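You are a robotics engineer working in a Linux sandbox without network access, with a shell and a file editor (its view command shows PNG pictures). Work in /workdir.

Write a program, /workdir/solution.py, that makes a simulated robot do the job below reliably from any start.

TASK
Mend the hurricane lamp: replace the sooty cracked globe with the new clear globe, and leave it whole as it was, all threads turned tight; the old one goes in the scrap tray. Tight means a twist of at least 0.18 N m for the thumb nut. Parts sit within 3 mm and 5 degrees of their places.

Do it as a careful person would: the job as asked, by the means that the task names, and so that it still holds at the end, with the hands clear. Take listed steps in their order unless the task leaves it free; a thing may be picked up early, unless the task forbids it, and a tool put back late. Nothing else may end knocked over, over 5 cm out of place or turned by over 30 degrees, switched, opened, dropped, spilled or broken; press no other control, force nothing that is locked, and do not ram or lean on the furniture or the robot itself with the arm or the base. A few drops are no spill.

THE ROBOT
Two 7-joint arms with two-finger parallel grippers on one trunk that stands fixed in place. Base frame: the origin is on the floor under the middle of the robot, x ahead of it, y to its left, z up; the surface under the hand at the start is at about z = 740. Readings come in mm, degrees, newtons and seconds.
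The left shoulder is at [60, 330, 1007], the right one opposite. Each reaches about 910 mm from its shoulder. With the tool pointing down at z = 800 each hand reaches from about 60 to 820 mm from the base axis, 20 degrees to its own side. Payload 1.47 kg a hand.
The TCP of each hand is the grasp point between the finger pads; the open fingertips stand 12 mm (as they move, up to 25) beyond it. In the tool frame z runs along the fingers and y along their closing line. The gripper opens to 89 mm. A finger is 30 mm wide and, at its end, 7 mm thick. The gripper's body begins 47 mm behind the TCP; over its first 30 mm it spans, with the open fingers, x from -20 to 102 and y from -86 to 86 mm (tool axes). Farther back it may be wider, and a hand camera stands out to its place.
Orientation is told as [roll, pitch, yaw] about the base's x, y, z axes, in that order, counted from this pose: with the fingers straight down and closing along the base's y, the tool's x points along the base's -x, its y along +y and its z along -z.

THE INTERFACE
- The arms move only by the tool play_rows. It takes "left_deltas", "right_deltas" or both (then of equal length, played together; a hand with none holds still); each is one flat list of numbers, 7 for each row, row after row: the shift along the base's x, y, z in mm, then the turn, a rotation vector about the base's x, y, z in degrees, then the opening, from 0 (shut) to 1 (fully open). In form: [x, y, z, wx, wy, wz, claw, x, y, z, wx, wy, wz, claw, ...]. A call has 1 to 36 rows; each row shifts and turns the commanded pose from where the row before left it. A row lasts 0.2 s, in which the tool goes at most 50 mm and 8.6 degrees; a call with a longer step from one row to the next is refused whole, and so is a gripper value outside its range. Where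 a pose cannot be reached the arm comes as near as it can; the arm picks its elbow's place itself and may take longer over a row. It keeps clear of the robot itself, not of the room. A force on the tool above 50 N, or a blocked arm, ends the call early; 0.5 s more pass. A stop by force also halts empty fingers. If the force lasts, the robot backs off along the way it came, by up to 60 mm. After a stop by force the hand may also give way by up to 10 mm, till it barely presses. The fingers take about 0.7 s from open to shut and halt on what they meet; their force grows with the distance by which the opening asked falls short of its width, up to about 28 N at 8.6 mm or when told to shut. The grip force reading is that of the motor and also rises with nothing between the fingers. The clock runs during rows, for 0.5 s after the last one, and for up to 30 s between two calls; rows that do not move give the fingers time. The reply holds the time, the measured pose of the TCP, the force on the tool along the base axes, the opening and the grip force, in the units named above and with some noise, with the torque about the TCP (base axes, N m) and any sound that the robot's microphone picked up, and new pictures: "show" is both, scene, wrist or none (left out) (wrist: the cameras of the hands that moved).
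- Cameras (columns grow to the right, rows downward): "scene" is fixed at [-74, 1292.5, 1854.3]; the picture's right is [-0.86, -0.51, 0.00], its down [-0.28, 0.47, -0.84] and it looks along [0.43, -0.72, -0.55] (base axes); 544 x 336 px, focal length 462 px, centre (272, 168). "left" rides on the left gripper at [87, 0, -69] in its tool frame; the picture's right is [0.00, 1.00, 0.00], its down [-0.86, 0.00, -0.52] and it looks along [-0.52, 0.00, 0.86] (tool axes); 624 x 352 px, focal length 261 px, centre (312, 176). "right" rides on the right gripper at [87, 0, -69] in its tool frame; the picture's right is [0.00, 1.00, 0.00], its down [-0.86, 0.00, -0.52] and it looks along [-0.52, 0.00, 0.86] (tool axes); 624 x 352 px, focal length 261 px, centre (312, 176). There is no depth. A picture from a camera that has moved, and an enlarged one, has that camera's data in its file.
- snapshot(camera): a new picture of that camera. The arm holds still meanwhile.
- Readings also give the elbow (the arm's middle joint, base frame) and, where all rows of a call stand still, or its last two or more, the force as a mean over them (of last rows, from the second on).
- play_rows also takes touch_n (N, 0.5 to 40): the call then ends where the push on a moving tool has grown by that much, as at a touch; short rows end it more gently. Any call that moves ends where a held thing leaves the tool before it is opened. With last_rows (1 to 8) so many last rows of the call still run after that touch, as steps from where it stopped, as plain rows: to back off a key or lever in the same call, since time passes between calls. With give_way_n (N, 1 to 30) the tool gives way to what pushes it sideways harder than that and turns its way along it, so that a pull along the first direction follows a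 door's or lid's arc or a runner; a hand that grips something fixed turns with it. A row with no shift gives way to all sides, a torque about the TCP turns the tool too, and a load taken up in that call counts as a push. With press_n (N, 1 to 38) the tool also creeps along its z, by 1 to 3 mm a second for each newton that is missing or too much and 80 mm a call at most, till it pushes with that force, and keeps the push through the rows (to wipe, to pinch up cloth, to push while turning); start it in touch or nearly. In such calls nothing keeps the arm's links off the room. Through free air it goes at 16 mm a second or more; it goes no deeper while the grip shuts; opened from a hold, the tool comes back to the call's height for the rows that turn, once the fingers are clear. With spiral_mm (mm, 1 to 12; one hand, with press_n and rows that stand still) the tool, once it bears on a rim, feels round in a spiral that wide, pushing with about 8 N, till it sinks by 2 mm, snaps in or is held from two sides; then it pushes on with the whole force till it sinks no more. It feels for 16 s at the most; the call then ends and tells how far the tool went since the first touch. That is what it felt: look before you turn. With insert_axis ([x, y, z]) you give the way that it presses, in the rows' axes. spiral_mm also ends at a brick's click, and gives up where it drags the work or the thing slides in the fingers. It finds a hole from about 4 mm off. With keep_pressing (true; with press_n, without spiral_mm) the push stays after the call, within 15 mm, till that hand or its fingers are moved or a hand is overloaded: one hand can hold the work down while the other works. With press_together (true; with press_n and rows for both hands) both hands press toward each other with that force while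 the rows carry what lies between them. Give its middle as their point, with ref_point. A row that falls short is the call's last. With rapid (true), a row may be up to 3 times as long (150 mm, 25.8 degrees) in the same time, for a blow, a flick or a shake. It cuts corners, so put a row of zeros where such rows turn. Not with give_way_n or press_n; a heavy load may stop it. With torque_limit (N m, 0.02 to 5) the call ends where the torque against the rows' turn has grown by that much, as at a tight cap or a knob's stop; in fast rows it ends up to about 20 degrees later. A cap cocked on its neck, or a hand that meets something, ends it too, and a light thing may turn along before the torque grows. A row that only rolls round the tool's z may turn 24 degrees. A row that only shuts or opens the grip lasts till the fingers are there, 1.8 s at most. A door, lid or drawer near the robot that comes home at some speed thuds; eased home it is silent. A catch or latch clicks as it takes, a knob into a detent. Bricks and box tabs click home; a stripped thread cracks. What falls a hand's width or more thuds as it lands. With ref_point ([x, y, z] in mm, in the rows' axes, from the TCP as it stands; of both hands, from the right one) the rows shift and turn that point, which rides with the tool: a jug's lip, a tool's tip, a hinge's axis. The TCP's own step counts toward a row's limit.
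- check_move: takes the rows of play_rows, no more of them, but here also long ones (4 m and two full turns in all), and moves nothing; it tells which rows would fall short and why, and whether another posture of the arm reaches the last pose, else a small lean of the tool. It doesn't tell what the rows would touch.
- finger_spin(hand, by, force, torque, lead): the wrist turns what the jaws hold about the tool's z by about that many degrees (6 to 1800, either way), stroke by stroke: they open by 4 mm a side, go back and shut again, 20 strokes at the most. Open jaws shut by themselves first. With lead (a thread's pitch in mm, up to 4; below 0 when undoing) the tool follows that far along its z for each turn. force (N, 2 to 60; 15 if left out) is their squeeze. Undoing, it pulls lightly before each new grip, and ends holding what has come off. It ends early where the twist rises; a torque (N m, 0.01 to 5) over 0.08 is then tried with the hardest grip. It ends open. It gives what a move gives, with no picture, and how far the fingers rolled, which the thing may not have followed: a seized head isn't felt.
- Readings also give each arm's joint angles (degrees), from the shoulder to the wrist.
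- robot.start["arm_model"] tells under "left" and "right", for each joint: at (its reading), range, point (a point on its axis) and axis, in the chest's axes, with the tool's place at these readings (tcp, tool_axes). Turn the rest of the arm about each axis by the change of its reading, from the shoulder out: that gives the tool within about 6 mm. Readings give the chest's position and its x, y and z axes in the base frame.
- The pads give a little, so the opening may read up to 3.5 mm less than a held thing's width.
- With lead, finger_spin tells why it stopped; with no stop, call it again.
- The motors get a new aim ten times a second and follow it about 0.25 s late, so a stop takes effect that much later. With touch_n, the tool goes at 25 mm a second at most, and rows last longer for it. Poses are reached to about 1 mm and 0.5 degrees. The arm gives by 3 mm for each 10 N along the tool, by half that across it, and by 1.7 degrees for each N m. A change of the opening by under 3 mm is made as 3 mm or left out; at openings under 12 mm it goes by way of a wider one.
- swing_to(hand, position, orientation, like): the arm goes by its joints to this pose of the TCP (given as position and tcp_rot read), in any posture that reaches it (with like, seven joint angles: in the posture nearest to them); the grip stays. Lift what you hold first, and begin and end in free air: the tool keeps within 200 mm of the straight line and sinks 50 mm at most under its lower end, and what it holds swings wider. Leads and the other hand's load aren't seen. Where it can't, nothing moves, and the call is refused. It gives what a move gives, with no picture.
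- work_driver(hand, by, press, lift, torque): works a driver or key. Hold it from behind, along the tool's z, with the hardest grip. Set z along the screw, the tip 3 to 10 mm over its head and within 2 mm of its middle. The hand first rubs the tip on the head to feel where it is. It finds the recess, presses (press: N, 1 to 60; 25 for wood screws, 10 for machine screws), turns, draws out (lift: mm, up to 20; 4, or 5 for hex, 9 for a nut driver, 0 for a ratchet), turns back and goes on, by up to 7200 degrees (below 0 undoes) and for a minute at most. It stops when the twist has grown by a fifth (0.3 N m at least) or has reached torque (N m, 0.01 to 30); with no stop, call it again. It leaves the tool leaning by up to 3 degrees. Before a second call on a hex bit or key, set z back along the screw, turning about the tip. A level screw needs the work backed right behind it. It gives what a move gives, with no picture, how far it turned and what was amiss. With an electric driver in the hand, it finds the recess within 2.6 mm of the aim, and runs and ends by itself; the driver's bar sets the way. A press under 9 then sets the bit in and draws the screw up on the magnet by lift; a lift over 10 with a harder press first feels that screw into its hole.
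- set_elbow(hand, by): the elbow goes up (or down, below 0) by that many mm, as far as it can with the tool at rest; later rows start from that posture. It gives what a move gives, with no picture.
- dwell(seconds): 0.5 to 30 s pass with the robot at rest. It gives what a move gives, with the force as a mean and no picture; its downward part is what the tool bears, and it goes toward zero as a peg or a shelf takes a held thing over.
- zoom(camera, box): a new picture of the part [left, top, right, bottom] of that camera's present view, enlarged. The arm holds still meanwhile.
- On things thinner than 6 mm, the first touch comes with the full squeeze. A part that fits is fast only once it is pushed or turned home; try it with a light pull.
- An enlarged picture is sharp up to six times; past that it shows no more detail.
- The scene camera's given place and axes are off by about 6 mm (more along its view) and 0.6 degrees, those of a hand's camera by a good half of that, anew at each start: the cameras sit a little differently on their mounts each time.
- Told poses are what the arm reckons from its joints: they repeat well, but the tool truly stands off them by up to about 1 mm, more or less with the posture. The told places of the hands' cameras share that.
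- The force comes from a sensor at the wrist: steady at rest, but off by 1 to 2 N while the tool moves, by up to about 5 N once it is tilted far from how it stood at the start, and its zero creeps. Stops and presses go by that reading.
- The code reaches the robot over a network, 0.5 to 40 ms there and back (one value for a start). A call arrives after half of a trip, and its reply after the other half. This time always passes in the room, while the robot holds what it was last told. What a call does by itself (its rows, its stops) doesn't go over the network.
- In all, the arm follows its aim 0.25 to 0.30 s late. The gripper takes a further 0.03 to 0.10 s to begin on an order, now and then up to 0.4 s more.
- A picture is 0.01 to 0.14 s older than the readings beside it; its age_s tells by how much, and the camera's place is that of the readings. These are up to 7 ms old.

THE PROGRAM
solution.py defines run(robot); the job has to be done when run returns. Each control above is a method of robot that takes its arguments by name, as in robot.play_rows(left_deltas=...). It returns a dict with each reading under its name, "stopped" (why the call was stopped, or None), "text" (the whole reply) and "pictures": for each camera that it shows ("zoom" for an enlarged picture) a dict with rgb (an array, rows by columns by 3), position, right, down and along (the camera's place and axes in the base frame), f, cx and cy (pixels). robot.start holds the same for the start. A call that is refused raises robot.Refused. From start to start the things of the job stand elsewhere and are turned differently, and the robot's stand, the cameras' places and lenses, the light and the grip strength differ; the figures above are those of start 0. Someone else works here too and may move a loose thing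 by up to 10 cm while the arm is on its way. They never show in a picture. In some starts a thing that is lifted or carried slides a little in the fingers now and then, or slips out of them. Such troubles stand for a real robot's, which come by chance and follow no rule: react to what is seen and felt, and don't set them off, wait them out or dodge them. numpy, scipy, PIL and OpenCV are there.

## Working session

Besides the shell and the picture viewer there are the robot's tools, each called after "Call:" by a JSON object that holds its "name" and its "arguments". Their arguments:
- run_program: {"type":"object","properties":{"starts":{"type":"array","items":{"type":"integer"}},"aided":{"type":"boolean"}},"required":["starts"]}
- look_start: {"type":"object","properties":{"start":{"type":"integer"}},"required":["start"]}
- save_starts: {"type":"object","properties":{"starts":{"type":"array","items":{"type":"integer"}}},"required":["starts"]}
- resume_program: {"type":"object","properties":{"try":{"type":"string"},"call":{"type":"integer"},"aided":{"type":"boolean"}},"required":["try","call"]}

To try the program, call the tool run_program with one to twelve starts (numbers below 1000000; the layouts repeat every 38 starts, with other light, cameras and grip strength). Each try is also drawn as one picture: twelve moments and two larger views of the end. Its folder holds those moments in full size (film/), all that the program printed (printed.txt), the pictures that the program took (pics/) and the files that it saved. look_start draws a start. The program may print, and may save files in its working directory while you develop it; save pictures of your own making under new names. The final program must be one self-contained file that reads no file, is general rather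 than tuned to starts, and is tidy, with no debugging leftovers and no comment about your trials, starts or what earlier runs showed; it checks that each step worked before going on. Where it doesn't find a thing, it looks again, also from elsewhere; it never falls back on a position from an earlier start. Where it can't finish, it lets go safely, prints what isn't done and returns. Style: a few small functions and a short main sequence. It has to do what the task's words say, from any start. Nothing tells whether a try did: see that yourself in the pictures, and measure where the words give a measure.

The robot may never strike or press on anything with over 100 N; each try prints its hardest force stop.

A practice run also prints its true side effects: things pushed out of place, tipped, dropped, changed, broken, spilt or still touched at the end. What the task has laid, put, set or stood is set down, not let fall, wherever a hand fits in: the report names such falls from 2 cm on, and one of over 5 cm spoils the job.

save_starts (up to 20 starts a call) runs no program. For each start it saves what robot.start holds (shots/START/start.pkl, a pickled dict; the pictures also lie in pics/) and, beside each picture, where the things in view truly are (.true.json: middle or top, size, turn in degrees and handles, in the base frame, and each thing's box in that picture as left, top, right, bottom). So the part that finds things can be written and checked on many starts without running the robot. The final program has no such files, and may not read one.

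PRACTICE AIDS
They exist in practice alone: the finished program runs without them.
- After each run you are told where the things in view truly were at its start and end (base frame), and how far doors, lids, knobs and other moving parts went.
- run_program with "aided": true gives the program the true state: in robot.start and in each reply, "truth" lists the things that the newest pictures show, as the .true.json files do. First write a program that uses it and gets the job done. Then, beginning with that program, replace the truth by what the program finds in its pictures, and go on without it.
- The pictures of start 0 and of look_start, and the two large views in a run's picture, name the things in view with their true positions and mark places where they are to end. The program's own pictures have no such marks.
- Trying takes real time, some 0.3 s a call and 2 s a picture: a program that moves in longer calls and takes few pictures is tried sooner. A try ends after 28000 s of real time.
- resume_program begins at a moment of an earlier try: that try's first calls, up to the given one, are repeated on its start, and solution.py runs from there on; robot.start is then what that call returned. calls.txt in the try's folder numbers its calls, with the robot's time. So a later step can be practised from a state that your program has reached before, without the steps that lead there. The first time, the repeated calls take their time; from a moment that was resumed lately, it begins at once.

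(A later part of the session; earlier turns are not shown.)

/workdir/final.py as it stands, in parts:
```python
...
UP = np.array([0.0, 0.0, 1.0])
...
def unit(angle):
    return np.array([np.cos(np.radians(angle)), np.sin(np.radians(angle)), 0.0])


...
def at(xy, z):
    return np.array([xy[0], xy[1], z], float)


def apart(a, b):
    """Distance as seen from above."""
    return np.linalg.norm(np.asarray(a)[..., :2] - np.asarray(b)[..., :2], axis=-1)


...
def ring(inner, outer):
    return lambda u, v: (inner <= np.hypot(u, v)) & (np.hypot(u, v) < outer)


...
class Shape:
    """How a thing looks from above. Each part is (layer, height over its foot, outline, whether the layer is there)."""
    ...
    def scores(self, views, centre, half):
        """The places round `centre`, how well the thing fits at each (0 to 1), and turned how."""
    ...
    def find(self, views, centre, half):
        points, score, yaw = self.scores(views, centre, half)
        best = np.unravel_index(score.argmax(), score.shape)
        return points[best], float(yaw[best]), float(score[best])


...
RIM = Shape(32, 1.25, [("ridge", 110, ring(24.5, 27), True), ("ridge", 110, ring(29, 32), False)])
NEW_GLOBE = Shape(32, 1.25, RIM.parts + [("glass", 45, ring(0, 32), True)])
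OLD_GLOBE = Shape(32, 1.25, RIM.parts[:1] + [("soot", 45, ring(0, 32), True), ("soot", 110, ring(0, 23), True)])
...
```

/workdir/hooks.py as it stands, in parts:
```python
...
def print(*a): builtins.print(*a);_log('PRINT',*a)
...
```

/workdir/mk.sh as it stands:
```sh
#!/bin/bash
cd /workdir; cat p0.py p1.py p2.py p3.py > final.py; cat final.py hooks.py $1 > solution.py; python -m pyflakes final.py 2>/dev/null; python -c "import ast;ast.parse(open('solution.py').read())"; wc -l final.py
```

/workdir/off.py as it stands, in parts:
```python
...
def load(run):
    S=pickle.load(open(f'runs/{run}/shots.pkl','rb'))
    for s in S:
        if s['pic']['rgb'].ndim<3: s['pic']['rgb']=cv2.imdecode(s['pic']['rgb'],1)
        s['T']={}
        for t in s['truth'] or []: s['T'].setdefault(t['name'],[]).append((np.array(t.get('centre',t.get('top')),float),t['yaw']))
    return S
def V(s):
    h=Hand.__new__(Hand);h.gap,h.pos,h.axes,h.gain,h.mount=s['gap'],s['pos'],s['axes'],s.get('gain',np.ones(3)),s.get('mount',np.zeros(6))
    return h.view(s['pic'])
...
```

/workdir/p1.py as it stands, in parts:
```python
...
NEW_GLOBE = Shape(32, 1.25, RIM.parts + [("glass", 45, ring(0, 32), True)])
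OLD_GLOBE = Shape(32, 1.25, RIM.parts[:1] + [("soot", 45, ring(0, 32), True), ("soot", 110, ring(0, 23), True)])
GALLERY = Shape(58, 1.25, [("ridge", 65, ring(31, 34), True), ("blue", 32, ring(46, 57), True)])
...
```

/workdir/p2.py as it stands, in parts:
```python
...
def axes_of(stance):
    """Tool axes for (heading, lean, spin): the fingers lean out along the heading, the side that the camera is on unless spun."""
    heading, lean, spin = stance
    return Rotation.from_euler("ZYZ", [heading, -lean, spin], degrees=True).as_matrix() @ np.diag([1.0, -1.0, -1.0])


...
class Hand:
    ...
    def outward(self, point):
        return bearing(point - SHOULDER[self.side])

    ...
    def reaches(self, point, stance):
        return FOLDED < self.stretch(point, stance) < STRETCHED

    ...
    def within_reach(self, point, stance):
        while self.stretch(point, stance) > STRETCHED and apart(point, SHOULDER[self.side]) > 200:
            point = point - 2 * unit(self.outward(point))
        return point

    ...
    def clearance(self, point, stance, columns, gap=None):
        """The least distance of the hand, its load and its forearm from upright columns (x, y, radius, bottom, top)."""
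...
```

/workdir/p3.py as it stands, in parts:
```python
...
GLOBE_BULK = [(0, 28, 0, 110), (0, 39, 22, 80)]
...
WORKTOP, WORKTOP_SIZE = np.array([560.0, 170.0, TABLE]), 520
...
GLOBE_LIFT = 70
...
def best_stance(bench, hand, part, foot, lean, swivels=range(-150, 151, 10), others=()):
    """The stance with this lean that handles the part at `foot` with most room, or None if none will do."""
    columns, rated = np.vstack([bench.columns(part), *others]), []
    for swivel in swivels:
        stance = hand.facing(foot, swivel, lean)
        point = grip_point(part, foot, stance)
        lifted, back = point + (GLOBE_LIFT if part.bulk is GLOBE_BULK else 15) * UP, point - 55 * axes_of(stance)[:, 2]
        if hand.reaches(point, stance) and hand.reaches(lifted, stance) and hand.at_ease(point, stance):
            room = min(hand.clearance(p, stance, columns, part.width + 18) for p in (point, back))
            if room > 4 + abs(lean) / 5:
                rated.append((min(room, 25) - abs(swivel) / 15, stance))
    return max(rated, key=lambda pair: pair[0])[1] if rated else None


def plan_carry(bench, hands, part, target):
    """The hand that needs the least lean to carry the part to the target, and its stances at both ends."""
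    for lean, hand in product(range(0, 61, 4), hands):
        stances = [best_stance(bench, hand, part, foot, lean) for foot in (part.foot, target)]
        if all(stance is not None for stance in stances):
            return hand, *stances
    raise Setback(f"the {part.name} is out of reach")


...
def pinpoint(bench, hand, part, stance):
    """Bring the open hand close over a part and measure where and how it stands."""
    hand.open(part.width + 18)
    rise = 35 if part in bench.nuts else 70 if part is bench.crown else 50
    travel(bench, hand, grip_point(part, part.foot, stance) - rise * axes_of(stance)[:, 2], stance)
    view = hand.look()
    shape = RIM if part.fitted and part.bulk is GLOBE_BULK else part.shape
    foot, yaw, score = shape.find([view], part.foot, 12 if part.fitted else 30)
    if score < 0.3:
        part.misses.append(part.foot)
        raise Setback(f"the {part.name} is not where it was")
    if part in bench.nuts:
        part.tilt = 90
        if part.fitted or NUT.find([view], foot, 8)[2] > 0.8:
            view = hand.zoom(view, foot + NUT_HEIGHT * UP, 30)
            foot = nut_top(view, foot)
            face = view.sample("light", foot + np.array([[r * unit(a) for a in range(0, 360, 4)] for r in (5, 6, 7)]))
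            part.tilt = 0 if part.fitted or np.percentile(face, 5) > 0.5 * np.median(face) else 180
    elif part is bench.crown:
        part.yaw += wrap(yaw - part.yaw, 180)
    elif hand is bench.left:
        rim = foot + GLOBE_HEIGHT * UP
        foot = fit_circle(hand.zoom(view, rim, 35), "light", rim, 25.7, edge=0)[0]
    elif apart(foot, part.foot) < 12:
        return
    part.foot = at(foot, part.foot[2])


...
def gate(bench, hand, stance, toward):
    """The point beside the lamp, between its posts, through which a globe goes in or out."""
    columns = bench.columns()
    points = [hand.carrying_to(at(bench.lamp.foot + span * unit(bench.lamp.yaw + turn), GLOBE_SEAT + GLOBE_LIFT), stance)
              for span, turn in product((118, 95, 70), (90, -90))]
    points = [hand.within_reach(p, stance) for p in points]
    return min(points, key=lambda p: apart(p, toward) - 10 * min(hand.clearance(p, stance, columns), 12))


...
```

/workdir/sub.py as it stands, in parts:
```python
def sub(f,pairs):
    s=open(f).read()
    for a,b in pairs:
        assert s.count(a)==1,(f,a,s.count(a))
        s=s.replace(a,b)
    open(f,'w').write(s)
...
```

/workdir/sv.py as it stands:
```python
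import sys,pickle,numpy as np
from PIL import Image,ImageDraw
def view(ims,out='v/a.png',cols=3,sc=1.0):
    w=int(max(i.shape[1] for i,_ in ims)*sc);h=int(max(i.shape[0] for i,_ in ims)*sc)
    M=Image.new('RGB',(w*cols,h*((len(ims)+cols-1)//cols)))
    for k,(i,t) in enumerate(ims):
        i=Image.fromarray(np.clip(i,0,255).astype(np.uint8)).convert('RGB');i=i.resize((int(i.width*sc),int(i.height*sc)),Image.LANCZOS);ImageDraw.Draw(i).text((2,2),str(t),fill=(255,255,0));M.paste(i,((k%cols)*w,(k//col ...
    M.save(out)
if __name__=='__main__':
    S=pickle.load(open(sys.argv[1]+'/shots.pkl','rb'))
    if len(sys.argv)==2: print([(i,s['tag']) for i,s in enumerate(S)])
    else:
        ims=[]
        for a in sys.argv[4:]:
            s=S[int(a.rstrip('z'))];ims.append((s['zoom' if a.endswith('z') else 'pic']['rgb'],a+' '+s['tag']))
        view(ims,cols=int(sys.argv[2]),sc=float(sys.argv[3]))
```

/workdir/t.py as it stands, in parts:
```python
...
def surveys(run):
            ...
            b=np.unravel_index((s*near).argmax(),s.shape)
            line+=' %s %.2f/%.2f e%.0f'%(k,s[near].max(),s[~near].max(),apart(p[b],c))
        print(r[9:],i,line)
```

```bash
cd /workdir && cat hooks.py mock.py t2.py sub.py lg.sh off.py exp.py; ls runs | tail -30
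```

```text
# ---- dev hooks
import pickle, traceback, builtins, functools
_LOG=open('log.txt','w');_SH=[];_ST={'t':0,'depth':0,'truth':None,'where':[]}
def _f(x):
    if isinstance(x,np.ndarray): return str(np.round(x,2).tolist()) if x.size<=9 else 'arr'
    if isinstance(x,(float,np.floating)): return '%.3g'%x if abs(x)<10 else '%.1f'%x
    if isinstance(x,(tuple,list)): return '('+','.join(_f(y) for y in x)+')' if len(x)<=30 else '..'
    if isinstance(x,Thing): return x.name
    if isinstance(x,Hand): return x.side[0].upper()
    if isinstance(x,Shape): return next(k for k,v in globals().items() if v is x)
    if isinstance(x,(View,Bench)): return '_'
    return getattr(x,'__name__',str(x))
def _log(*a): builtins.print('%6.1f'%_ST['t'],' '*_ST['depth'],*a,file=_LOG,flush=True)
def print(*a): builtins.print(*a);_log('PRINT',*a)
def _wrap(f,enter=False,state=False):
    @functools.wraps(f)
    def g(*a,**k):
        nm=f.__name__;ar=' '.join(s for s in map(_f,a) if s not in('_','(_)'))
        if enter: _log('>',nm,ar);_ST['depth']+=1;_ST['where'].append(nm)
        try: r=f(*a,**k)
        except Setback as e:
            if not enter: _log('!',nm,ar,e)
            raise
        finally:
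            if enter: _ST['depth']-=1;_ST['where'].pop()
        if not enter:
            h=a[0]
            _log(nm,ar,'->',_f(r),*(['pos',_f(h.pos),'F',_f(h.force),'tw',_f(h.twist),'gap',h.gap,'J',_ST.get(h.side)] if state else []))
        return r
    return g
for _n in 'survey calibrate take_stock search measure_lamp pinpoint pick set_down put_aside remove_nut remove_crown scrap_old_globe fit_new_globe seat_globe fit_crown start_nut loosen_nuts hold_lamp free_lamp tighten_nut finish stand_clear stand_up fetch tip_nut lay_nut_flat edge_stance tap_home'.split():
    if _n in globals(): globals()[_n]=_wrap(globals()[_n],True)
for _n in 'fit_circle stud_tip free_spot plan_carry still_on_lamp holds_fast'.split():
    if _n in globals(): globals()[_n]=_wrap(globals()[_n])
Shape.find=_wrap(Shape.find);Bench.place_lamp=_wrap(Bench.place_lamp)
for _n in 'lower grasp settle roll creep'.split(): setattr(Hand,_n,_wrap(getattr(Hand,_n),state=True))
_play=Hand.play
def _p(self,rows,point,stance,**k):
    try: return _play(self,rows,point,stance,**k)
    except Setback as e: _log('! play call',_ST.get('n'),self.side,e,'to',_f(point),_f(stance),'pos',_f(self.pos),'F',_f(self.force),'gap',self.gap,'J',_ST.get(self.side));raise
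Hand.play=_p
_call=Hand.call
def _c(self,control,**k):
    r=_call(self,control,**k)
    _ST['n']=_ST.get('n',0)+1
    if 'time_s' in r: _ST['t']=r['time_s']
    if self.side+'_joint angles' in r: _ST[self.side]=[round(x) for x in r[self.side+'_joint angles']]
    if r.get('stopped') and 'asked' not in r['stopped'] or 'heard' in r['text']: _log('STOP call',_ST['n'],r.get('stopped'),[l for l in r['text'].split('\n') if 'heard' in l],_f(np.array(r[self.side+'_position'])))
    if control in('snapshot','zoom'):
        p=dict(list(r['pictures'].values())[0]);p['rgb']=cv2.imencode('.png',p['rgb'])[1]
        _SH.append(dict(tag='/'.join(_ST['where']),pic=p,truth=r.get('truth'),pos=self.pos,axes=self.axes,gap=float(self.gap),gain=self.gain,mount=self.mount,side=self.side,zoom=control=='zoom',call=_ST['n']))
        tr=' '.join('%s%s%s'%(t['name'].split()[-1 if 'globe' not in t['name'] else 0][:5],[round(x) for x in t.get('centre')]+[round(t['yaw'])],'T%d'%t['tilt'] if t.get('tilt') else '') for t in r.get('truth') or [] if 'centre' in t and any(w in t['name'] for w in('lamp','globe','nut','scrap'))) if control=='snapshot' else ''
        _log('PIC',len(_SH)-1,'call',_ST['n'],control,tr.replace(', ',','))
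    return r
Hand.call=_c
_run=run
def run(robot):
    try: _run(robot)
    except Exception: _log(traceback.format_exc());raise
    finally: pickle.dump(_SH,open('shots.pkl','wb'))
import sys,pickle,traceback
from multiprocessing import Pool
from kin import truth
SRC=open('final.py').read()
def go(job):
    s,seed=job
    G={};exec(SRC,G);np=G['np'];at=G['at'];apart=G['apart'];Hand=G['Hand'];UP=G['UP'];Setback=G['Setback']
    rng=np.random.default_rng(seed*100+s);notes=[]
    class R: start=pickle.load(open(f'shots/{s}/start.pkl','rb'))
    t=truth(s);L,ly=t['lamp tank'];N=t['clear globe'][0];TR=t['scrap tray'][0];L,N,TR=(at(p,740) for p in(L,N,TR))
    edge=min(TR[1]-90,N[1]-60,-200);far=max(TR[0]+90,L[0]+120,N[0]+60)
    def ok(L,N,TR): return apart(L,N)>135 and apart(L,TR)>165 and apart(N,TR)>125 and L[0]>360 and N[0]>330 and TR[0]>360 and max(L[0]+70,N[0]+40,TR[0]+70)<far+30 and min(L[1]-70,N[1]-40,TR[1]-70)>edge-10 and L[1]<fy-80
    fy=max(400,L[1]+200)
    what=''
    if seed:
        for _ in range(500):
            k=rng.integers(3);d=G['unit'](rng.uniform(0,360))*rng.uniform(50,100);P=[L,N,TR];P[k]=P[k]+d
            if ok(*P):
                L,N,TR=P;what='LNT'[k]
                if k==0: ly+=rng.uniform(-60,60)
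                break
    def play(self,rows,point,stance,**k):
        st=self.stretch(point,stance)
        if not 235<st<655: notes.append('reach %s %d %s'%(self.side,st,where[-1]))
        sw=stance[0]-self.outward(point)
        if abs(sw)>172: notes.append('swivel %d %s'%(sw,where[-1]))
        self.aim=self.pos=np.array(point,float);self.stance=np.array(stance,float);self.axes=self.aim_axes=G['axes_of'](stance);self.gap=self.claw*88.8 if self.claw else self.gap
        return True
    Hand.play=play;Hand.swing=lambda self,p,s,wrist=None:play(self,[],np.array(p,float),np.array(s,float))
    state={'tilt':0,'yaw':0}
    def tip_nut(b,n,st,lean,f=G['tip_nut']): f(b,n,st,lean);state['tilt']-=90;state['yaw']=st[0]+180
    G['tip_nut']=tip_nut
    class V:
        origin=np.zeros(3)
        def sample(self,layer,p):
            if layer=='light' and state['tilt']==180 and apart(p[0,0],b.nuts[0].foot)<12: return np.arange(100.)-40
            if layer!='bare': return np.ones(p.shape[:2],np.float32)
            return ((p[...,0]>290)&(p[...,0]<far+20)&(p[...,1]>edge)&((p[...,1]<fy)|(p[...,0]<470))&(apart(p,L)>70)&(apart(p,N)>40)&(apart(p,TR)>85)).astype(np.float32)
    Hand.look=lambda self:V();Hand.zoom=lambda self,*a:V()
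    def grasp(self,part): self.gap=part.width-1;self.claw=0
    Hand.grasp=grasp
    def lower(self,point,tries=3): self.move(point);return 0
    Hand.lower=lower
    def find(self,views,centre,half):
        yaw=b.crown.yaw if self is G['CROWN'] else b.lamp.yaw
        if self is G['NUT'] and state['tilt']==90 and apart(b.nuts[0].foot,centre)<10: return centre,yaw,0.5
        if self is G['NUT_ON_EDGE']: yaw=state['yaw']
        return np.array(centre,float),yaw,1.0
    G['Shape'].find=find;G['fit_circle']=lambda v,l,c,r,edge=1:(c,r);G['stud_tip']=lambda v,g:at(g,922)
    G['sight_crown']=lambda h:setattr(h.load,'yaw',h.stance[0]+h.load_yaw)
    G['holds_fast']=lambda h:where[-1]=='start_nut'
    def turn_nut(h,nut,angle,**k):
        h.roll(angle);nut.undone+=angle/360
        if nut.undone<0: nut.undone=0;h.twist=1;return False
        return True
    G['turn_nut']=turn_nut
    def regrip(bench,nut,sw,f=G['regrip']): f(bench,nut,sw);bench.left.gap=24
    G['regrip']=regrip
    b=G['Bench'](R);where=['start']
    G['park'](b,b.right);b.place_lamp(L,ly);b.new.foot=N;b.tray.foot=TR;b.views=[V()];b.left.swing((420,20,1200),(0,15,0))
    def calibrate(b):
        h,centre=b.left,b.lamp.foot;near=min((b.post(n) for n in b.nuts),key=lambda p:apart(p,G['SHOULDER']['left']));so=G['wrap'](b.lamp.yaw+90-h.outward(centre),180);h.open(40)
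        for p,hh,sw in[(centre,330,so),(centre,275,so),(near,275,125),(near,240,125),(near,240,0),(near,240,-125),(near,275,-125)]: G['travel'](b,h,at(p,740+hh),h.facing(p,sw))
    def drop(b):
        if not seed: return
        n=b.nuts[0];cols=b.columns(n)
        for _ in range(500):
            p=n.foot+G['unit'](rng.uniform(0,360))*rng.uniform(0,220)
            if min(apart(cols,p)-cols[:,2])>14 and p[0]>305 and p[0]<far and edge+15<p[1]<fy: n.foot=p;state.update(tilt=rng.choice([0,90,180]),yaw=rng.uniform(0,360));notes.append('') if 0 else 0;break
    steps=[(calibrate,),(G['loosen_nuts'],),*((G['remove_nut'],n) for n in b.nuts),(G['remove_crown'],),(G['scrap_old_globe'],),(G['fit_new_globe'],),(G['fit_crown'],),(drop,),*((G['start_nut'],n) for n in b.nuts),*((G['tighten_nut'],n) for n in b.nuts),(G['finish'],)]
    for f,*a in steps:
        where.append(f.__name__)
        try: f(b,*a)
        except Setback as e:
            notes.append('FAIL %s: %s [%s]'%(f.__name__,e,'/'.join(x.name for x in traceback.extract_tb(e.__traceback__)[2:])));
            if f.__name__=='start_nut': notes.append('nut %s'%np.round(a[0].foot[:2]))
            break
    return s,seed,what,np.round(L[:2]),round(ly),np.round(N[:2]),np.round(TR[:2]),sorted(set(notes))
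if __name__=='__main__':
    seeds=eval(sys.argv[1]);lay=eval(sys.argv[2]) if len(sys.argv)>2 else range(38)
    import os;os.environ['OMP_NUM_THREADS']='1'
    res=Pool().map(go,[(s,k) for k in seeds for s in lay],1)
    bad=[r for r in res if r[-1]]
    for r in bad: print(*r)
    print(len(bad),'of',len(res),'with notes;',sum(any('FAIL' in n for n in r[-1]) for r in res),'fail')
import mock,sys
mock.SRC=mock.SRC.replace('''        raise Setback("there is no free way")''','''        print(hand.side,np.round(here,1).tolist(),np.round(there,1).tolist(),np.round(margins,1),hand.stretch(*here),hand.stretch(*there))
        for height in np.arange(lowest, lowest + 300, 20):
            poses = [here, *((hand.within_reach(at(p, height), s), s) for p, s in (here, *upright, there)), there]
            print(round(height),[round(hand.way_clearance(a, b, columns),1) for a, b in zip(poses, poses[1:])],np.round(poses[1][0]),np.round(poses[-2][0]))
        raise Setback("there is no free way")''').replace('''def plan_carry(''','''def _pc(''').replace('''def free_spot(''','''def plan_carry(*a):
    r=_pc(*a);print('plan',a[2].name,r[0].side,r[1].round(),r[2].round());return r
def free_spot(''')
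print(mock.go((int(sys.argv[1]),int(sys.argv[2]))))
def sub(f,pairs):
    s=open(f).read()
    for a,b in pairs:
        assert s.count(a)==1,(f,a,s.count(a))
        s=s.replace(a,b)
    open(f,'w').write(s)
def fn(f,name,new):
    import re
    s=open(f).read()
    m=re.search(r'^def %s\(.*?(?=^\n\n(?:def |class |# -|[A-Z_]+ =)|\Z)'%name,s,re.S|re.M)
    assert m,name
    open(f,'w').write(s[:m.start()]+new.lstrip('\n')+s[m.end():])
#!/bin/bash
# lg.sh RUN regex [drop-names]
grep -E "$2" runs/$1/log.txt | sed -E "s/(${3:-zzz})\[[^]]*\](T[0-9]+)? ?//g; s/\.0([],)])/\1/g; s/, /,/g; s/  +/ /g" | cut -c1-${W:-200}
import pickle,glob,sys,time
exec(open('p0.py').read()+open('p1.py').read()+open('p2.py').read()+open('p3.py').read())
from sv import view
def load(run):
    S=pickle.load(open(f'runs/{run}/shots.pkl','rb'))
    for s in S:
        if s['pic']['rgb'].ndim<3: s['pic']['rgb']=cv2.imdecode(s['pic']['rgb'],1)
        s['T']={}
        for t in s['truth'] or []: s['T'].setdefault(t['name'],[]).append((np.array(t.get('centre',t.get('top')),float),t['yaw']))
    return S
def V(s):
    h=Hand.__new__(Hand);h.gap,h.pos,h.axes,h.gain,h.mount=s['gap'],s['pos'],s['axes'],s.get('gain',np.ones(3)),s.get('mount',np.zeros(6))
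    return h.view(s['pic'])
if __name__=='__main__':
    ims=[]
    for a in sys.argv[3:]:
        if 'start' in a: S=load(a);r=a
        else: ims.append((S[int(a)]['pic']['rgb'],r[4:]+' '+a+' '+S[int(a)]['tag']))
    view(ims,cols=int(sys.argv[1]),sc=float(sys.argv[2]))

# ---- experiment harness
def revive(robot):
    r=robot.snapshot(camera='scene')
    pics={s:robot.snapshot(camera=s)['pictures'][s] for s in('left','right')}
    st=dict(robot.start);st.update(robot.dwell(seconds=0.5));st['pictures']=pics
    class P:
        start=st
        def __getattr__(s,n): return getattr(robot,n)
    b=Bench(P())
    for h in(b.left,b.right):
        z=h.axes[:,2];x=h.axes[:,0]
        if z[2]<-0.999:
            hd=bearing(x);J=st[h.side+'_joint angles'];o=h.outward(h.pos)
            h.stance=np.array([o+wrap(hd-o),0,0.])
        else:
            e=Rotation.from_matrix(h.axes@np.diag([1.,-1,-1])).as_euler('ZYZ',degrees=True)
            h.stance=np.array([wrap(e[0]+180),e[1],wrap(e[2]+180)])
        h.claw=min(1,float(h.gap)/FULL_GAP)
    return b,r
def T(robot,cam='scene'):
    o={}
    for t in robot.snapshot(camera=cam)['truth']: o.setdefault(t['name'],[]).append((np.array(t.get('centre',t.get('top')),float),t['yaw']))
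    return o
def know(b,robot):
    t=T(robot);c,y=t['lamp tank'][0]
    for p in b.parts: p.fitted=p is not b.old
    b.place_lamp(c,y);
    if 'sooty cracked globe' in t: b.old.foot=at(t['sooty cracked globe'][0][0],TRAY_FLOOR);b.tray.foot=at(b.old.foot,TABLE)
    return t
def experiment(f):
    def run(robot):
        try: f(robot)
        except Exception: _log(traceback.format_exc());raise
        finally: pickle.dump(_SH,open('shots.pkl','wb'))
    return run
def setup(robot,mount,lamp,fitted,places):
    b,_=revive(robot);b.left.mount=np.array(mount)
    P=dict(crown=b.crown,old=b.old,new=b.new,n0=b.nuts[0],n1=b.nuts[1],tray=b.tray)
    for k,p in P.items(): p.fitted=k in fitted
    b.place_lamp(lamp[:2],lamp[2]);b.lamp.yaw=lamp[2];b.place_lamp(lamp[:2],lamp[2])
    for k,v in places.items():
        P[k].foot=at(v,TRAY_FLOOR if k=='old' else TABLE);P[k].yaw=v[2] if len(v)>2 else 0
        if k[0]=='n' and k!='new': P[k].undone=6
    return b
016_start41
016_start47
017_start38
018_start38
019_start38
020_start38
021_start38
022_start38
023_start38
024_start38
025_start38
026_start41
026_start42
026_start44
026_start45
026_start47
026_start55
026_start57
026_start64
026_start67
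026_start72
026_start74
026_start75
027_start45
028_start45
029_start45
030_start45
031_start45
032_start45
033_start44
```

```bash
cd /workdir && cat > t3.py <<'E'
from off import *
for run in sorted(glob.glob('runs/026*')):
    S=load(run[5:])
    for i,s in enumerate(S):
        if s['zoom']: continue
        t=s['tag']
        if t.startswith('scrap_old') or t.startswith('fit_new_globe/pinpoint'):
            nm='sooty cracked globe' if t.startswith('scrap') else 'clear globe'
            if nm not in s['T'] or 'put_aside' in t: continue
            c=s['T'][nm][0][0];foot=c-55*UP;v=V(s)
            o=[]
            for sh in (RIM,OLD_GLOBE if nm[0]=='s' else NEW_GLOBE):
                p,_,sc=sh.find([v],foot,30);o.append('%.2f e%.0f'%(sc,apart(p,foot)))
            print(run[9:],i,t,s['side'][0],'z%d'%foot[2],'gap%d'%s['gap'],*o)
E
python t3.py
```

```text
start41 23 scrap_old_globe/pinpoint l z796 gap72 0.58 e2 0.71 e2
start41 25 scrap_old_globe l z769 gap52 0.32 e2 0.51 e2
start42 35 scrap_old_globe/pinpoint l z796 gap72 0.50 e2 0.75 e2
start42 37 scrap_old_globe/pinpoint r z796 gap72 0.36 e18 0.43 e4
start42 38 scrap_old_globe r z776 gap52 0.32 e7 0.39 e7
start42 39 scrap_old_globe r z744 gap69 0.37 e8 0.34 e6
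start42 42 fit_new_globe/pinpoint l z740 gap72 0.76 e2 0.69 e2
start44 23 scrap_old_globe/pinpoint l z796 gap71 0.53 e1 0.77 e1
start44 25 scrap_old_globe/pinpoint r z796 gap71 0.67 e6 0.63 e6
start44 26 scrap_old_globe r z777 gap53 0.43 e6 0.60 e6
start44 27 scrap_old_globe r z744 gap68 0.42 e7 0.32 e6
start44 30 fit_new_globe/pinpoint l z740 gap71 0.94 e0 0.81 e0
start45 34 scrap_old_globe/pinpoint l z796 gap72 0.62 e2 0.75 e1
start45 36 scrap_old_globe/pinpoint r z796 gap72 0.66 e2 0.77 e2
start45 37 scrap_old_globe r z776 gap54 0.48 e2 0.67 e2
start45 38 scrap_old_globe r z744 gap69 0.54 e0 0.64 e2
start45 41 fit_new_globe/pinpoint l z740 gap72 0.90 e1 0.80 e1
start47 23 scrap_old_globe/pinpoint l z796 gap72 0.48 e3 0.73 e2
start47 25 scrap_old_globe l z776 gap54 0.42 e3 0.59 e3
start47 26 scrap_old_globe l z744 gap69 0.34 e8 0.58 e1
start57 23 scrap_old_globe/pinpoint l z796 gap71 0.60 e1 0.73 e1
start57 25 scrap_old_globe l z776 gap52 0.40 e1 0.60 e0
start57 30 scrap_old_globe/pinpoint l z740 gap71 0.56 e2 0.61 e2
start57 32 scrap_old_globe/pinpoint r z740 gap71 0.51 e1 0.25 e0
start57 37 scrap_old_globe/pinpoint l z740 gap71 0.45 e3 0.54 e2
start57 39 scrap_old_globe/pinpoint r z740 gap71 0.54 e1 0.24 e0
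start57 44 scrap_old_globe/pinpoint l z740 gap71 0.53 e2 0.64 e2
start57 46 scrap_old_globe/pinpoint r z740 gap71 0.51 e1 0.20 e0
start57 51 scrap_old_globe/pinpoint l z740 gap71 0.44 e2 0.54 e2
start57 53 scrap_old_globe/pinpoint r z740 gap71 0.49 e0 0.21 e1
start64 23 scrap_old_globe/pinpoint l z796 gap72 0.69 e1 0.44 e1
start64 25 scrap_old_globe l z776 gap54 0.39 e5 0.48 e5
start64 26 scrap_old_globe l z744 gap69 0.44 e15 0.22 e21
start64 29 fit_new_globe/pinpoint l z740 gap72 0.92 e1 0.84 e1
start72 23 scrap_old_globe/pinpoint l z796 gap72 0.42 e0 0.74 e0
start72 25 scrap_old_globe l z777 gap53 0.47 e1 0.68 e1
start72 26 scrap_old_globe l z744 gap69 0.58 e1 0.71 e1
start72 29 fit_new_globe/pinpoint l z740 gap72 0.95 e1 0.82 e1
start74 23 scrap_old_globe/pinpoint l z796 gap71 0.53 e2 0.60 e2
start74 25 scrap_old_globe l z776 gap53 0.34 e9 0.48 e6
start74 26 scrap_old_globe l z744 gap68 0.36 e23 0.35 e9
start74 29 fit_new_globe/pinpoint l z740 gap71 0.90 e1 0.78 e1
start75 23 scrap_old_globe/pinpoint l z796 gap71 0.46 e30 0.52 e1
start75 25 scrap_old_globe l z776 gap53 0.35 e7 0.53 e1
start75 26 scrap_old_globe l z744 gap69 0.41 e22 0.32 e5
```

```bash
cd /workdir && cat t.py; cat > t3.py <<'E'
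from off import *
R=RIM.parts[:1]
C={'cur':OLD_GLOBE,
'A':Shape(38,1.25,R+[("soot",55,ring(20,36),True)]),
'B':Shape(38,1.25,R+[("soot",55,ring(20,36),True),("soot",100,ring(15,27),True)]),
'C':Shape(38,1.25,R+[("soot",55,ring(20,36),True),("soot",85,ring(22,32),True)]),
}
print(*C)
for run in sorted(glob.glob('runs/026*')):
    S=load(run[5:])
    for i,s in enumerate(S):
        if s['zoom']: continue
        t=s['tag']
        if t.startswith('scrap_old'):
            nm='sooty cracked globe'
            if nm not in s['T'] or 'put_aside' in t or s['gap']<60: continue
            c=s['T'][nm][0][0];foot=c-55*UP;v=V(s)
            o=[]
            for sh in C.values():
                p,_,sc=sh.find([v],foot,30);o.append('%.2f e%-2.0f'%(sc,apart(p,foot)))
            print(run[14:],i,t[-6:],s['side'][0],'z%d'%foot[2],*o)
E
python t3.py
```

```text
from off import *
import os
def surveys(run):
    S=load(run);o=[];i=0
    while i<len(S):
        if S[i]['tag'].endswith('survey') and i+3<len(S):
            g=S[i:i+4];m=S[-1].get('mount',np.zeros(6))
            vs=[V(s) for s in g]
            for v in vs: v.remount(m)
            T={}
            for s in g: T.update(s['T'])
            o.append((i,vs,T));i+=4
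        else: i+=1
    return o
if __name__=='__main__':
  corner=bars((44,60),(44,60))
  cands={'old':TRAY,
   'a':Shape(124,3,TRAY.parts+[("white",4,corner,True)],np.arange(0,90,5)),
   'b':Shape(124,3,[("white",4,square(0,58),True),("white",4,corner,True),("bare",20,square(76,88),True),("soot",20,square(64,72),True)],np.arange(0,90,5)),
   'c':Shape(124,3,[("white",4,square(0,58),True),("white",4,corner,True),("white",20,square(76,88),False),("soot",20,square(64,72),True)],np.arange(0,90,5))}
  for r in sorted(glob.glob('runs/026_*')):
    sv=surveys(os.path.basename(r))
    for i,vs,T in sv[:1]+sv[-1:]:
        if 'scrap tray' not in T: continue
        c=T['scrap tray'][0][0];line=''
        for k,sh in cands.items():
            p,s,y=sh.scores(vs,WORKTOP,WORKTOP_SIZE);near=apart(p,c)<60
            b=np.unravel_index((s*near).argmax(),s.shape)
            line+=' %s %.2f/%.2f e%.0f'%(k,s[near].max(),s[~near].max(),apart(p[b],c))
        print(r[9:],i,line)
cur A B C
41 23 npoint l z796 0.71 e2  0.80 e2  0.66 e2  0.63 e2 
42 35 npoint l z796 0.75 e2  0.86 e2  0.73 e2  0.65 e2 
42 37 npoint r z796 0.43 e4  0.49 e4  0.39 e4  0.35 e4 
42 39 _globe r z744 0.34 e6  0.47 e6  0.27 e5  0.25 e6 
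44 23 npoint l z796 0.77 e1  0.83 e1  0.74 e1  0.71 e1 
44 25 npoint r z796 0.63 e6  0.85 e6  0.63 e6  0.69 e6 
44 27 _globe r z744 0.32 e6  0.51 e6  0.28 e6  0.30 e6 
45 34 npoint l z796 0.75 e1  0.81 e1  0.69 e2  0.65 e1 
45 36 npoint r z796 0.77 e2  0.86 e2  0.70 e2  0.69 e2 
45 38 _globe r z744 0.64 e2  0.79 e2  0.59 e0  0.52 e0 
47 23 npoint l z796 0.73 e2  0.80 e2  0.69 e2  0.65 e2 
47 26 _globe l z744 0.58 e1  0.62 e1  0.56 e1  0.53 e1 
57 23 npoint l z796 0.73 e1  0.87 e1  0.70 e1  0.63 e1 
57 30 npoint l z740 0.61 e2  0.80 e1  0.59 e2  0.47 e2 
57 32 npoint r z740 0.25 e0  0.63 e2  0.38 e2  0.41 e2 
57 37 npoint l z740 0.54 e2  0.72 e2  0.52 e3  0.41 e3 
57 39 npoint r z740 0.24 e0  0.60 e2  0.34 e2  0.36 e2 
57 44 npoint l z740 0.64 e2  0.82 e2  0.62 e2  0.51 e2 
57 46 npoint r z740 0.20 e0  0.57 e2  0.28 e2  0.30 e2 
57 51 npoint l z740 0.54 e2  0.71 e2  0.50 e2  0.39 e2 
57 53 npoint r z740 0.21 e1  0.56 e1  0.28 e1  0.29 e1 
64 23 npoint l z796 0.44 e1  0.76 e1  0.55 e1  0.58 e1 
64 26 _globe l z744 0.22 e21 0.43 e5  0.28 e4  0.31 e4 
72 23 npoint l z796 0.74 e0  0.79 e0  0.71 e0  0.67 e0 
72 26 _globe l z744 0.71 e1  0.78 e1  0.63 e1  0.57 e1 
74 23 npoint l z796 0.60 e2  0.80 e2  0.61 e2  0.66 e2 
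74 26 _globe l z744 0.35 e9  0.46 e3  0.32 e9  0.34 e3 
75 23 npoint l z796 0.52 e1  0.68 e1  0.51 e1  0.53 e1 
75 26 _globe l z744 0.32 e5  0.47 e4  0.31 e4  0.35 e4 
```

```bash
cd /workdir && cat > t4.py <<'E'
from t import *
R=RIM.parts[:1]
C={'cur':OLD_GLOBE,'A':Shape(38,1.25,R+[("soot",55,ring(20,36),True)]),'D':Shape(50,1.25,R+[("soot",55,ring(20,36),True),("ridge",110,ring(29,32),False)])}
for r in sorted(glob.glob('runs/026_*')):
    for i,vs,T in surveys(os.path.basename(r))[-2:]:
        if 'sooty cracked globe' not in T: continue
        c=T['sooty cracked globe'][0][0]
        if c[2]>830: continue
        line=''
        for k,sh in C.items():
            p,s,y=sh.scores(vs,at(WORKTOP,c[2]-55),WORKTOP_SIZE);near=apart(p,c)<25
            b=np.unravel_index((s*near).argmax(),s.shape);f=np.unravel_index((s*~near).argmax(),s.shape)
            line+=' %s %.2f/%.2f e%.0f @%s'%(k,s[near].max(),s[~near].max(),apart(p[b],c),p[f][:2].round())
        print(r[9:],i,'z%d'%(c[2]-55),line)
E
python t4.py
```

```text
start44 39 z744  cur 0.90/0.26 e2 @[154. 399.] A 0.93/0.32 e2 @[178. 385.] D 0.80/0.25 e2 @[178. 385.]
start45 72 z744  cur 0.57/0.29 e5 @[121. 420.] A 0.63/0.34 e5 @[162. 396.] D 0.36/0.25 e5 @[162. 396.]
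start45 78 z744  cur 0.61/0.28 e3 @[121. 420.] A 0.66/0.35 e3 @[169. 394.] D 0.38/0.26 e5 @[169. 394.]
start47 41 z744  cur 0.66/0.25 e2 @[144. 396.] A 0.78/0.29 e2 @[170. 389.] D 0.56/0.23 e2 @[169. 389.]
start47 47 z744  cur 0.70/0.25 e1 @[134. 416.] A 0.78/0.28 e1 @[172. 386.] D 0.54/0.23 e2 @[172. 386.]
start57 40 z740  cur 0.72/0.28 e4 @[146. 398.] A 0.86/0.31 e4 @[162. 390.] D 0.67/0.24 e4 @[162. 390.]
start57 47 z740  cur 0.68/0.27 e4 @[146. 399.] A 0.81/0.29 e4 @[162. 390.] D 0.60/0.22 e4 @[162. 390.]
start64 38 z744  cur 0.70/0.32 e2 @[280.  76.] A 0.74/0.42 e2 @[280.  76.] D 0.44/0.25 e2 @[280.  70.]
start74 42 z744  cur 0.69/0.27 e2 @[151. 394.] A 0.81/0.36 e2 @[169. 388.] D 0.47/0.26 e2 @[169. 388.]
start74 54 z744  cur 0.67/0.28 e2 @[150. 394.] A 0.78/0.33 e2 @[174. 386.] D 0.45/0.25 e2 @[174. 386.]
start75 41 z744  cur 0.75/0.28 e1 @[169. 390.] A 0.82/0.38 e1 @[282.  74.] D 0.61/0.25 e1 @[169. 390.]
start75 47 z744  cur 0.73/0.27 e1 @[169. 398.] A 0.80/0.40 e1 @[282.  74.] D 0.60/0.24 e1 @[281.  72.]
```

```bash
cd /workdir && export OMP_NUM_THREADS=1 OPENBLAS_NUM_THREADS=1; python - <<'E'
from sub import *
sub('p1.py',[('''OLD_GLOBE = Shape(32, 1.25, RIM.parts[:1] + [("soot", 45, ring(0, 32), True), ("soot", 110, ring(0, 23), True)])''','''OLD_GLOBE = Shape(38, 1.25, RIM.parts[:1] + [("soot", 55, ring(20, 36), True)])''')])
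sub('p3.py',[('''    shape = RIM if part.fitted and part.bulk is GLOBE_BULK else part.shape
    foot, yaw, score = shape.find(''','''    foot, yaw, score = part.shape.find(''')])
E
./mk.sh; python t2.py 13 0; python t2.py 17 0
```

```text
1220 final.py
plan old globe right [52.  4.  0.] [25.  4.  0.]
plan old globe left [-50.   0.   0.] [-50.   0.   0.]
right [[612.4, 100.0, 982.0], [52.5, 4.0, 0.0]] [[677.6, -47.2, 904.0], [24.6, 4.0, 0.0]] [1.1 9.  8. ] 644.916089398012 602.2941578917705
904 [np.float64(-9.0), np.float64(-9.0), np.float64(10.0)] [612. 100. 904.] [678. -47. 904.]
924 [np.float64(-7.4), np.float64(-7.4), np.float64(10.0)] [612. 100. 924.] [678. -47. 924.]
944 [np.float64(2.5), np.float64(0.3), np.float64(10.0)] [612. 100. 944.] [678. -47. 944.]
964 [np.float64(3.1), np.float64(0.3), np.float64(10.0)] [612. 100. 964.] [678. -47. 964.]
984 [np.float64(1.5), np.float64(-1.6), np.float64(10.0)] [611.  99. 984.] [678. -47. 984.]
1004 [np.float64(-0.9), np.float64(-5.2), np.float64(10.0)] [ 605.   94. 1004.] [ 678.  -47. 1004.]
1024 [np.float64(-1.1), np.float64(-5.2), np.float64(10.0)] [ 598.   89. 1024.] [ 678.  -47. 1024.]
1044 [np.float64(-1.2), np.float64(-5.8), np.float64(10.0)] [ 592.   84. 1044.] [ 672.  -50. 1044.]
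1064 [np.float64(-1.2), np.float64(13.0), np.float64(10.0)] [ 584.   78. 1064.] [ 663.  -54. 1064.]
1084 [np.float64(-1.2), np.float64(33.0), np.float64(10.0)] [ 575.   71. 1084.] [ 654.  -58. 1084.]
1104 [np.float64(-1.1), np.float64(53.0), np.float64(10.0)] [ 565.   63. 1104.] [ 643.  -63. 1104.]
1124 [np.float64(-1.1), np.float64(73.0), np.float64(10.0)] [ 556.   56. 1124.] [ 632.  -68. 1124.]
1144 [np.float64(-1.1), np.float64(93.2), np.float64(10.0)] [ 545.   47. 1144.] [ 619.  -74. 1144.]
1164 [np.float64(-1.2), np.float64(114.9), np.float64(10.0)] [ 532.   37. 1164.] [ 605.  -80. 1164.]
1184 [np.float64(-1.2), np.float64(138.0), np.float64(10.0)] [ 519.   28. 1184.] [ 590.  -87. 1184.]
(13, 0, '', array([573., 140.]), -88, array([514., -69.]), array([678., -47.]), ['FAIL scrap_old_globe: there is no free way [travel]'])
plan old globe left [9. 0. 0.] [-51.   0.   0.]
left [[716.5, 150.6, 982.0], [9.4, 0.0, 0.0]] [[415.0, -109.0, 904.0], [-51.0, 0.0, 0.0]] [8 9 8] 643.9955005602322 509.35494112328433
904 [np.float64(-9.0), np.float64(-9.0), np.float64(10.0)] [716. 151. 904.] [ 415. -109.  904.]
924 [np.float64(-3.1), np.float64(-3.1), np.float64(10.0)] [716. 151. 924.] [ 415. -109.  924.]
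944 [np.float64(4.7), np.float64(-1.6), np.float64(10.0)] [716. 151. 944.] [ 415. -109.  944.]
964 [np.float64(12.9), np.float64(-1.6), np.float64(10.0)] [716. 151. 964.] [ 415. -109.  964.]
984 [np.float64(13.6), np.float64(-1.6), np.float64(10.0)] [716. 151. 984.] [ 415. -109.  984.]
1004 [np.float64(6.6), np.float64(-4.2), np.float64(10.0)] [ 709.  153. 1004.] [ 415. -109. 1004.]
1024 [np.float64(-0.5), np.float64(-4.8), np.float64(10.0)] [ 699.  155. 1024.] [ 415. -109. 1024.]
1044 [np.float64(-0.9), np.float64(-5.3), np.float64(10.0)] [ 691.  157. 1044.] [ 415. -109. 1044.]
1064 [np.float64(-2.1), np.float64(13.0), np.float64(10.0)] [ 682.  160. 1064.] [ 415. -109. 1064.]
1084 [np.float64(-2.1), np.float64(33.0), np.float64(10.0)] [ 670.  163. 1084.] [ 415. -109. 1084.]
1104 [np.float64(-2.6), np.float64(53.0), np.float64(10.0)] [ 659.  166. 1104.] [ 415. -109. 1104.]
1124 [np.float64(-2.6), np.float64(73.0), np.float64(10.0)] [ 645.  170. 1124.] [ 415. -109. 1124.]
1144 [np.float64(-2.0), np.float64(93.0), np.float64(10.0)] [ 632.  174. 1144.] [ 415. -109. 1144.]
1164 [np.float64(-2.5), np.float64(113.5), np.float64(10.0)] [ 618.  177. 1164.] [ 415. -109. 1164.]
1184 [np.float64(-2.6), np.float64(135.9), np.float64(10.0)] [ 601.  182. 1184.] [ 412. -106. 1184.]
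(17, 0, '', array([704., 209.]), -132, array([492.,  81.]), array([ 415., -109.]), ['FAIL scrap_old_globe: there is no free way [travel]'])
```

```bash
cd /workdir && export OMP_NUM_THREADS=1 OPENBLAS_NUM_THREADS=1; python - <<'E'
from sub import *
sub('p3.py',[('''    points = [hand.within_reach(p, stance) for p in points]
    return min(points, key=lambda p: apart(p, toward) - 10 * min(hand.clearance(p, stance, columns), 12))''',
'''    best = min(points, key=lambda p: (not hand.reaches(p, stance), apart(p, toward) - 30 * min(hand.clearance(p, stance, columns), 12)))
    return hand.within_reach(best, stance)'''),
('''        lifted, back = point + (GLOBE_LIFT if part.bulk is GLOBE_BULK else 15) * UP, point - 55 * axes_of(stance)[:, 2]
''','''        lifted = point + (GLOBE_LIFT * UP + 20 * unit(hand.outward(foot)) if part.bulk is GLOBE_BULK else 15 * UP)
        back = point - 55 * axes_of(stance)[:, 2]
'''),
('''    """The hand that needs the least lean to carry the part to the target, and its stances at both ends."""
    for lean, hand in product(range(0, 61, 4), hands):
''','''    """The hand that needs the least lean to carry the part to the target, the left for choice, and its stances at both ends."""
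    for lean, hand in sorted(product(range(0, 61, 4), hands), key=lambda pair: pair[0] + 14 * (pair[1] is bench.right)):
''')])
E
./mk.sh; time python mock.py '[0,1,2]'
```

```text
1221 final.py
5 1 L [668. 198.] -34 [600. -53.] [ 835. -129.] ['FAIL scrap_old_globe: the old globe is out of reach [plan_carry]']
9 1 N [670. 351.] -178 [513.  79.] [726. 186.] ['reach left 199 start_nut']
14 1 L [599. 232.] 18 [551.  26.] [716. -25.] ['FAIL start_nut: there is no free way [lay_nut_flat/tip_nut/tip_nut/travel]', 'nut [480.  90.]']
17 1 L [748. 276.] -149 [492.  81.] [ 415. -109.] ['reach left 693 loosen_nuts', 'reach left 693 remove_nut', 'reach left 693 tighten_nut', 'reach left 694 remove_nut', 'reach left 694 start_nut', 'reach left 694 tighten_nut', 'reach left 695 start_nut', 'reach left 697 loosen_nuts', 'reach left 697 remove_nut', 'reach left 697 start_nut', 'reach left 698 tighten_nut']
20 1 L [686. 164.] -31 [505. -29.] [ 692. -123.] ['FAIL tighten_nut: there is no free way [close_on_nut/pinpoint/travel]', 'reach left 661 loosen_nuts', 'reach left 661 remove_nut', 'reach left 662 remove_nut', 'reach left 662 start_nut', 'reach left 665 loosen_nuts', 'reach left 665 remove_nut', 'reach left 665 start_nut']
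21 1 L [549. 272.] -78 [450.   2.] [670.   8.] ['FAIL start_nut: there is no free way [lay_nut_flat/tip_nut/tip_nut/travel]', 'nut [480. 130.]']
31 1 N [597.  44.] -96 [410.  -2.] [ 623. -166.] ['FAIL start_nut: the thumb nut is out of reach [lay_nut_flat/fetch/plan_carry]', 'nut [656. 112.]']
35 1 N [543. 189.] -53 [398.  55.] [658. -76.] ['FAIL start_nut: there is no free way [lay_nut_flat/pinpoint/travel]', 'nut [469. 306.]']
36 1 L [547. 293.] -134 [545.  -8.] [696. -58.] ['FAIL start_nut: there is no free way [lay_nut_flat/fetch/put_aside/set_down/travel]', 'nut [444. 214.]', 'reach left 184 start_nut']
0 2 N [490. 167.] -62 [437.  -4.] [722. -61.] ['reach left 218 start_nut']
1 2 L [524. 231.] -29 [415.  76.] [684.  -8.] ['FAIL start_nut: there is no free way [lay_nut_flat/pinpoint/travel]', 'nut [394. 265.]']
4 2 N [585. 116.] -110 [544. -14.] [ 681. -167.] ['reach left 187 start_nut']
5 2 N [613. 201.] -35 [613.  37.] [ 835. -129.] ['FAIL start_nut: there is no free way [lay_nut_flat/fetch/pinpoint/travel]', 'nut [494. 236.]']
6 2 L [574.  40.] -102 [400.  -1.] [711. -95.] ['FAIL start_nut: there is no free way [lay_nut_flat/tip_nut/tip_nut/travel]', 'nut [598. 222.]']
7 2 N [398. 123.] -94 [432. -97.] [ 646. -149.] ['FAIL start_nut: there is no free way [lay_nut_flat/tip_nut/tip_nut/travel]', 'nut [520. 230.]']
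12 2 L [562. 297.] -29 [445.  10.] [658. -18.] ['reach left 164 start_nut']
13 2 L [554.  72.] -100 [514. -69.] [678. -47.] ['reach left 194 start_nut']
21 2 N [576. 185.] -88 [442.  97.] [670.   8.] ['reach left 151 start_nut']
27 2 N [671.  66.] -113 [ 410. -125.] [ 699. -142.] ['reach left 121 start_nut', 'reach left 229 start_nut']
28 2 N [672.  84.] -106 [479. -75.] [ 754. -172.] ['reach left 208 start_nut']
31 2 L [637.   2.] -107 [378. -46.] [ 623. -166.] ['reach left 224 start_nut']
32 2 N [559. 273.] -85 [568.  54.] [794.  56.] ['reach left 116 start_nut', 'reach left 226 start_nut']
22 of 114 with notes; 11 fail
real	3m21.208s
user	6m24.657s
sys	0m4.204s
```

```bash
cd /workdir && export OMP_NUM_THREADS=1 OPENBLAS_NUM_THREADS=1; sed -i 's/np.arange(lowest, lowest + 300, 20)/np.arange(lowest, lowest + 300, 100)/; s/\[round(hand.way_clearance(a, b, columns),1)/[round(float(hand.way_clearance(a, b, columns)),1)/' t2.py; for a in "14 1" "21 1" "35 1" "36 1" "1 2" "5 2" "6 2"; do python t2.py $a | grep -v '^plan [on]'; done
```

```text
plan thumb nut left [-169.    4.    0.] [-169.    4.    0.]
left [[469.5, 77.4, 794.6], [50.3, 70.0, 0.0]] [[479.9, 89.9, 806.0], [50.3, -25.0, 0.0]] [ 8.   9.  -4.8] 446.00618401046 438.45325982102395
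806 [45.8, -2.8, -2.8] [470.  77. 806.] [480.  90. 806.]
906 [45.8, 0.6, -8.8] [470.  77. 906.] [480.  90. 906.]
1006 [45.8, 72.2, -8.8] [ 470.   77. 1006.] [ 480.   90. 1006.]
(14, 1, 'L', array([599., 232.]), 18, array([551.,  26.]), array([716., -25.]), ['FAIL start_nut: there is no free way [lay_nut_flat/tip_nut/tip_nut/travel]', 'nut [480.  90.]'])
plan thumb nut left [-169.   12.    0.] [-169.   12.    0.]
left [[435.1, 151.4, 860.7], [-25.5, 25.0, 0.0]] [[480.0, 130.0, 807.0], [77.1, 0.0, 0.0]] [8 9 8] 246.45831310132453 392.0158206429339
1015 [70.0, 106.6, 4.7] [ 435.  151. 1015.] [ 480.  130. 1015.]
1115 [70.0, 171.6, 4.7] [ 435.  151. 1115.] [ 480.  130. 1115.]
1215 [70.0, 253.1, 4.7] [ 435.  151. 1215.] [ 480.  130. 1215.]
(21, 1, 'L', array([549., 272.]), -78, array([450.,   2.]), array([670.,   8.]), ['FAIL start_nut: there is no free way [lay_nut_flat/tip_nut/tip_nut/travel]', 'nut [480. 130.]'])
left [[543.0, 189.0, 1015.0], [37.0, 0.0, 0.0]] [[469.0, 306.0, 802.0], [-3.4, 0.0, 0.0]] [8 9 8] 497.484349326636 336.3246129882097
1015 [24.0, 21.5, 7.3] [ 543.  189. 1015.] [ 469.  306. 1015.]
1115 [24.0, 121.5, 7.3] [ 543.  189. 1115.] [ 469.  306. 1115.]
1215 [24.0, 221.5, 7.3] [ 543.  189. 1215.] [ 469.  306. 1215.]
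(35, 1, 'N', array([543., 189.]), -53, array([398.,  55.]), array([658., -76.]), ['FAIL start_nut: there is no free way [lay_nut_flat/pinpoint/travel]', 'nut [469. 306.]'])
plan thumb nut left [-17.   0.   0.] [-17.   0.   0.]
left [[444.3, 214.2, 782.0], [-16.8, 0.0, 0.0]] [[640.0, 170.0, 788.0], [-15.4, 0.0, 0.0]] [4.9 9.  8. ] 326.1325841185437 526.40955305212
788 [6.9, -19.2, 46.1] [444. 214. 788.] [640. 170. 788.]
888 [4.2, -2.2, 46.1] [444. 214. 888.] [640. 170. 888.]
988 [4.2, 34.4, 46.1] [444. 214. 988.] [640. 170. 988.]
(36, 1, 'L', array([547., 293.]), -134, array([545.,  -8.]), array([696., -58.]), ['FAIL start_nut: there is no free way [lay_nut_flat/fetch/put_aside/set_down/travel]', 'nut [444. 214.]', 'reach left 184 start_nut'])
left [[523.5, 231.0, 1015.0], [61.0, 0.0, 0.0]] [[394.0, 265.3, 802.0], [-61.0, 0.0, 0.0]] [8 9 8] 472.678444377376 267.502365309706
1015 [24.0, 21.5, 5.9] [ 524.  231. 1015.] [ 394.  265. 1015.]
1115 [24.0, 121.5, 5.9] [ 524.  231. 1115.] [ 394.  265. 1115.]
1215 [24.0, 221.5, 5.9] [ 524.  231. 1215.] [ 394.  265. 1215.]
(1, 2, 'L', array([524., 231.]), -29, array([415.,  76.]), array([684.,  -8.]), ['FAIL start_nut: there is no free way [lay_nut_flat/pinpoint/travel]', 'nut [394. 265.]'])
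plan thumb nut left [48.  0.  0.] [48.  0.  0.]
left [[493.7, 235.8, 802.0], [47.7, 0.0, 0.0]] [[493.7, 235.8, 802.0], [47.7, 0.0, 0.0]] [3.5 9.  3.5] 370.2203818370529 370.2203818370529
802 [5.5, 5.5, 5.5] [494. 236. 802.] [494. 236. 802.]
902 [3.3, 19.9, 3.3] [494. 236. 902.] [494. 236. 902.]
1002 [3.3, 64.8, 3.3] [ 494.  236. 1002.] [ 494.  236. 1002.]
(5, 2, 'N', array([613., 201.]), -35, array([613.,  37.]), array([ 835., -129.]), ['FAIL start_nut: there is no free way [lay_nut_flat/fetch/pinpoint/travel]', 'nut [494. 236.]'])
left [[549.1, 231.3, 860.7], [-11.4, 25.0, 0.0]] [[597.8, 221.5, 807.0], [-66.2, 0.0, 0.0]] [8.  9.  4.3] 328.8619299332644 474.9932919728215
1015 [70.1, 110.0, 0.3] [ 549.  231. 1015.] [ 598.  222. 1015.]
1115 [70.1, 187.9, 0.3] [ 549.  231. 1115.] [ 598.  222. 1115.]
1215 [70.1, 266.3, -0.1] [ 549.  231. 1215.] [ 582.  225. 1215.]
(6, 2, 'L', array([574.,  40.]), -102, array([400.,  -1.]), array([711., -95.]), ['FAIL start_nut: there is no free way [lay_nut_flat/tip_nut/tip_nut/travel]', 'nut [598. 222.]'])
```

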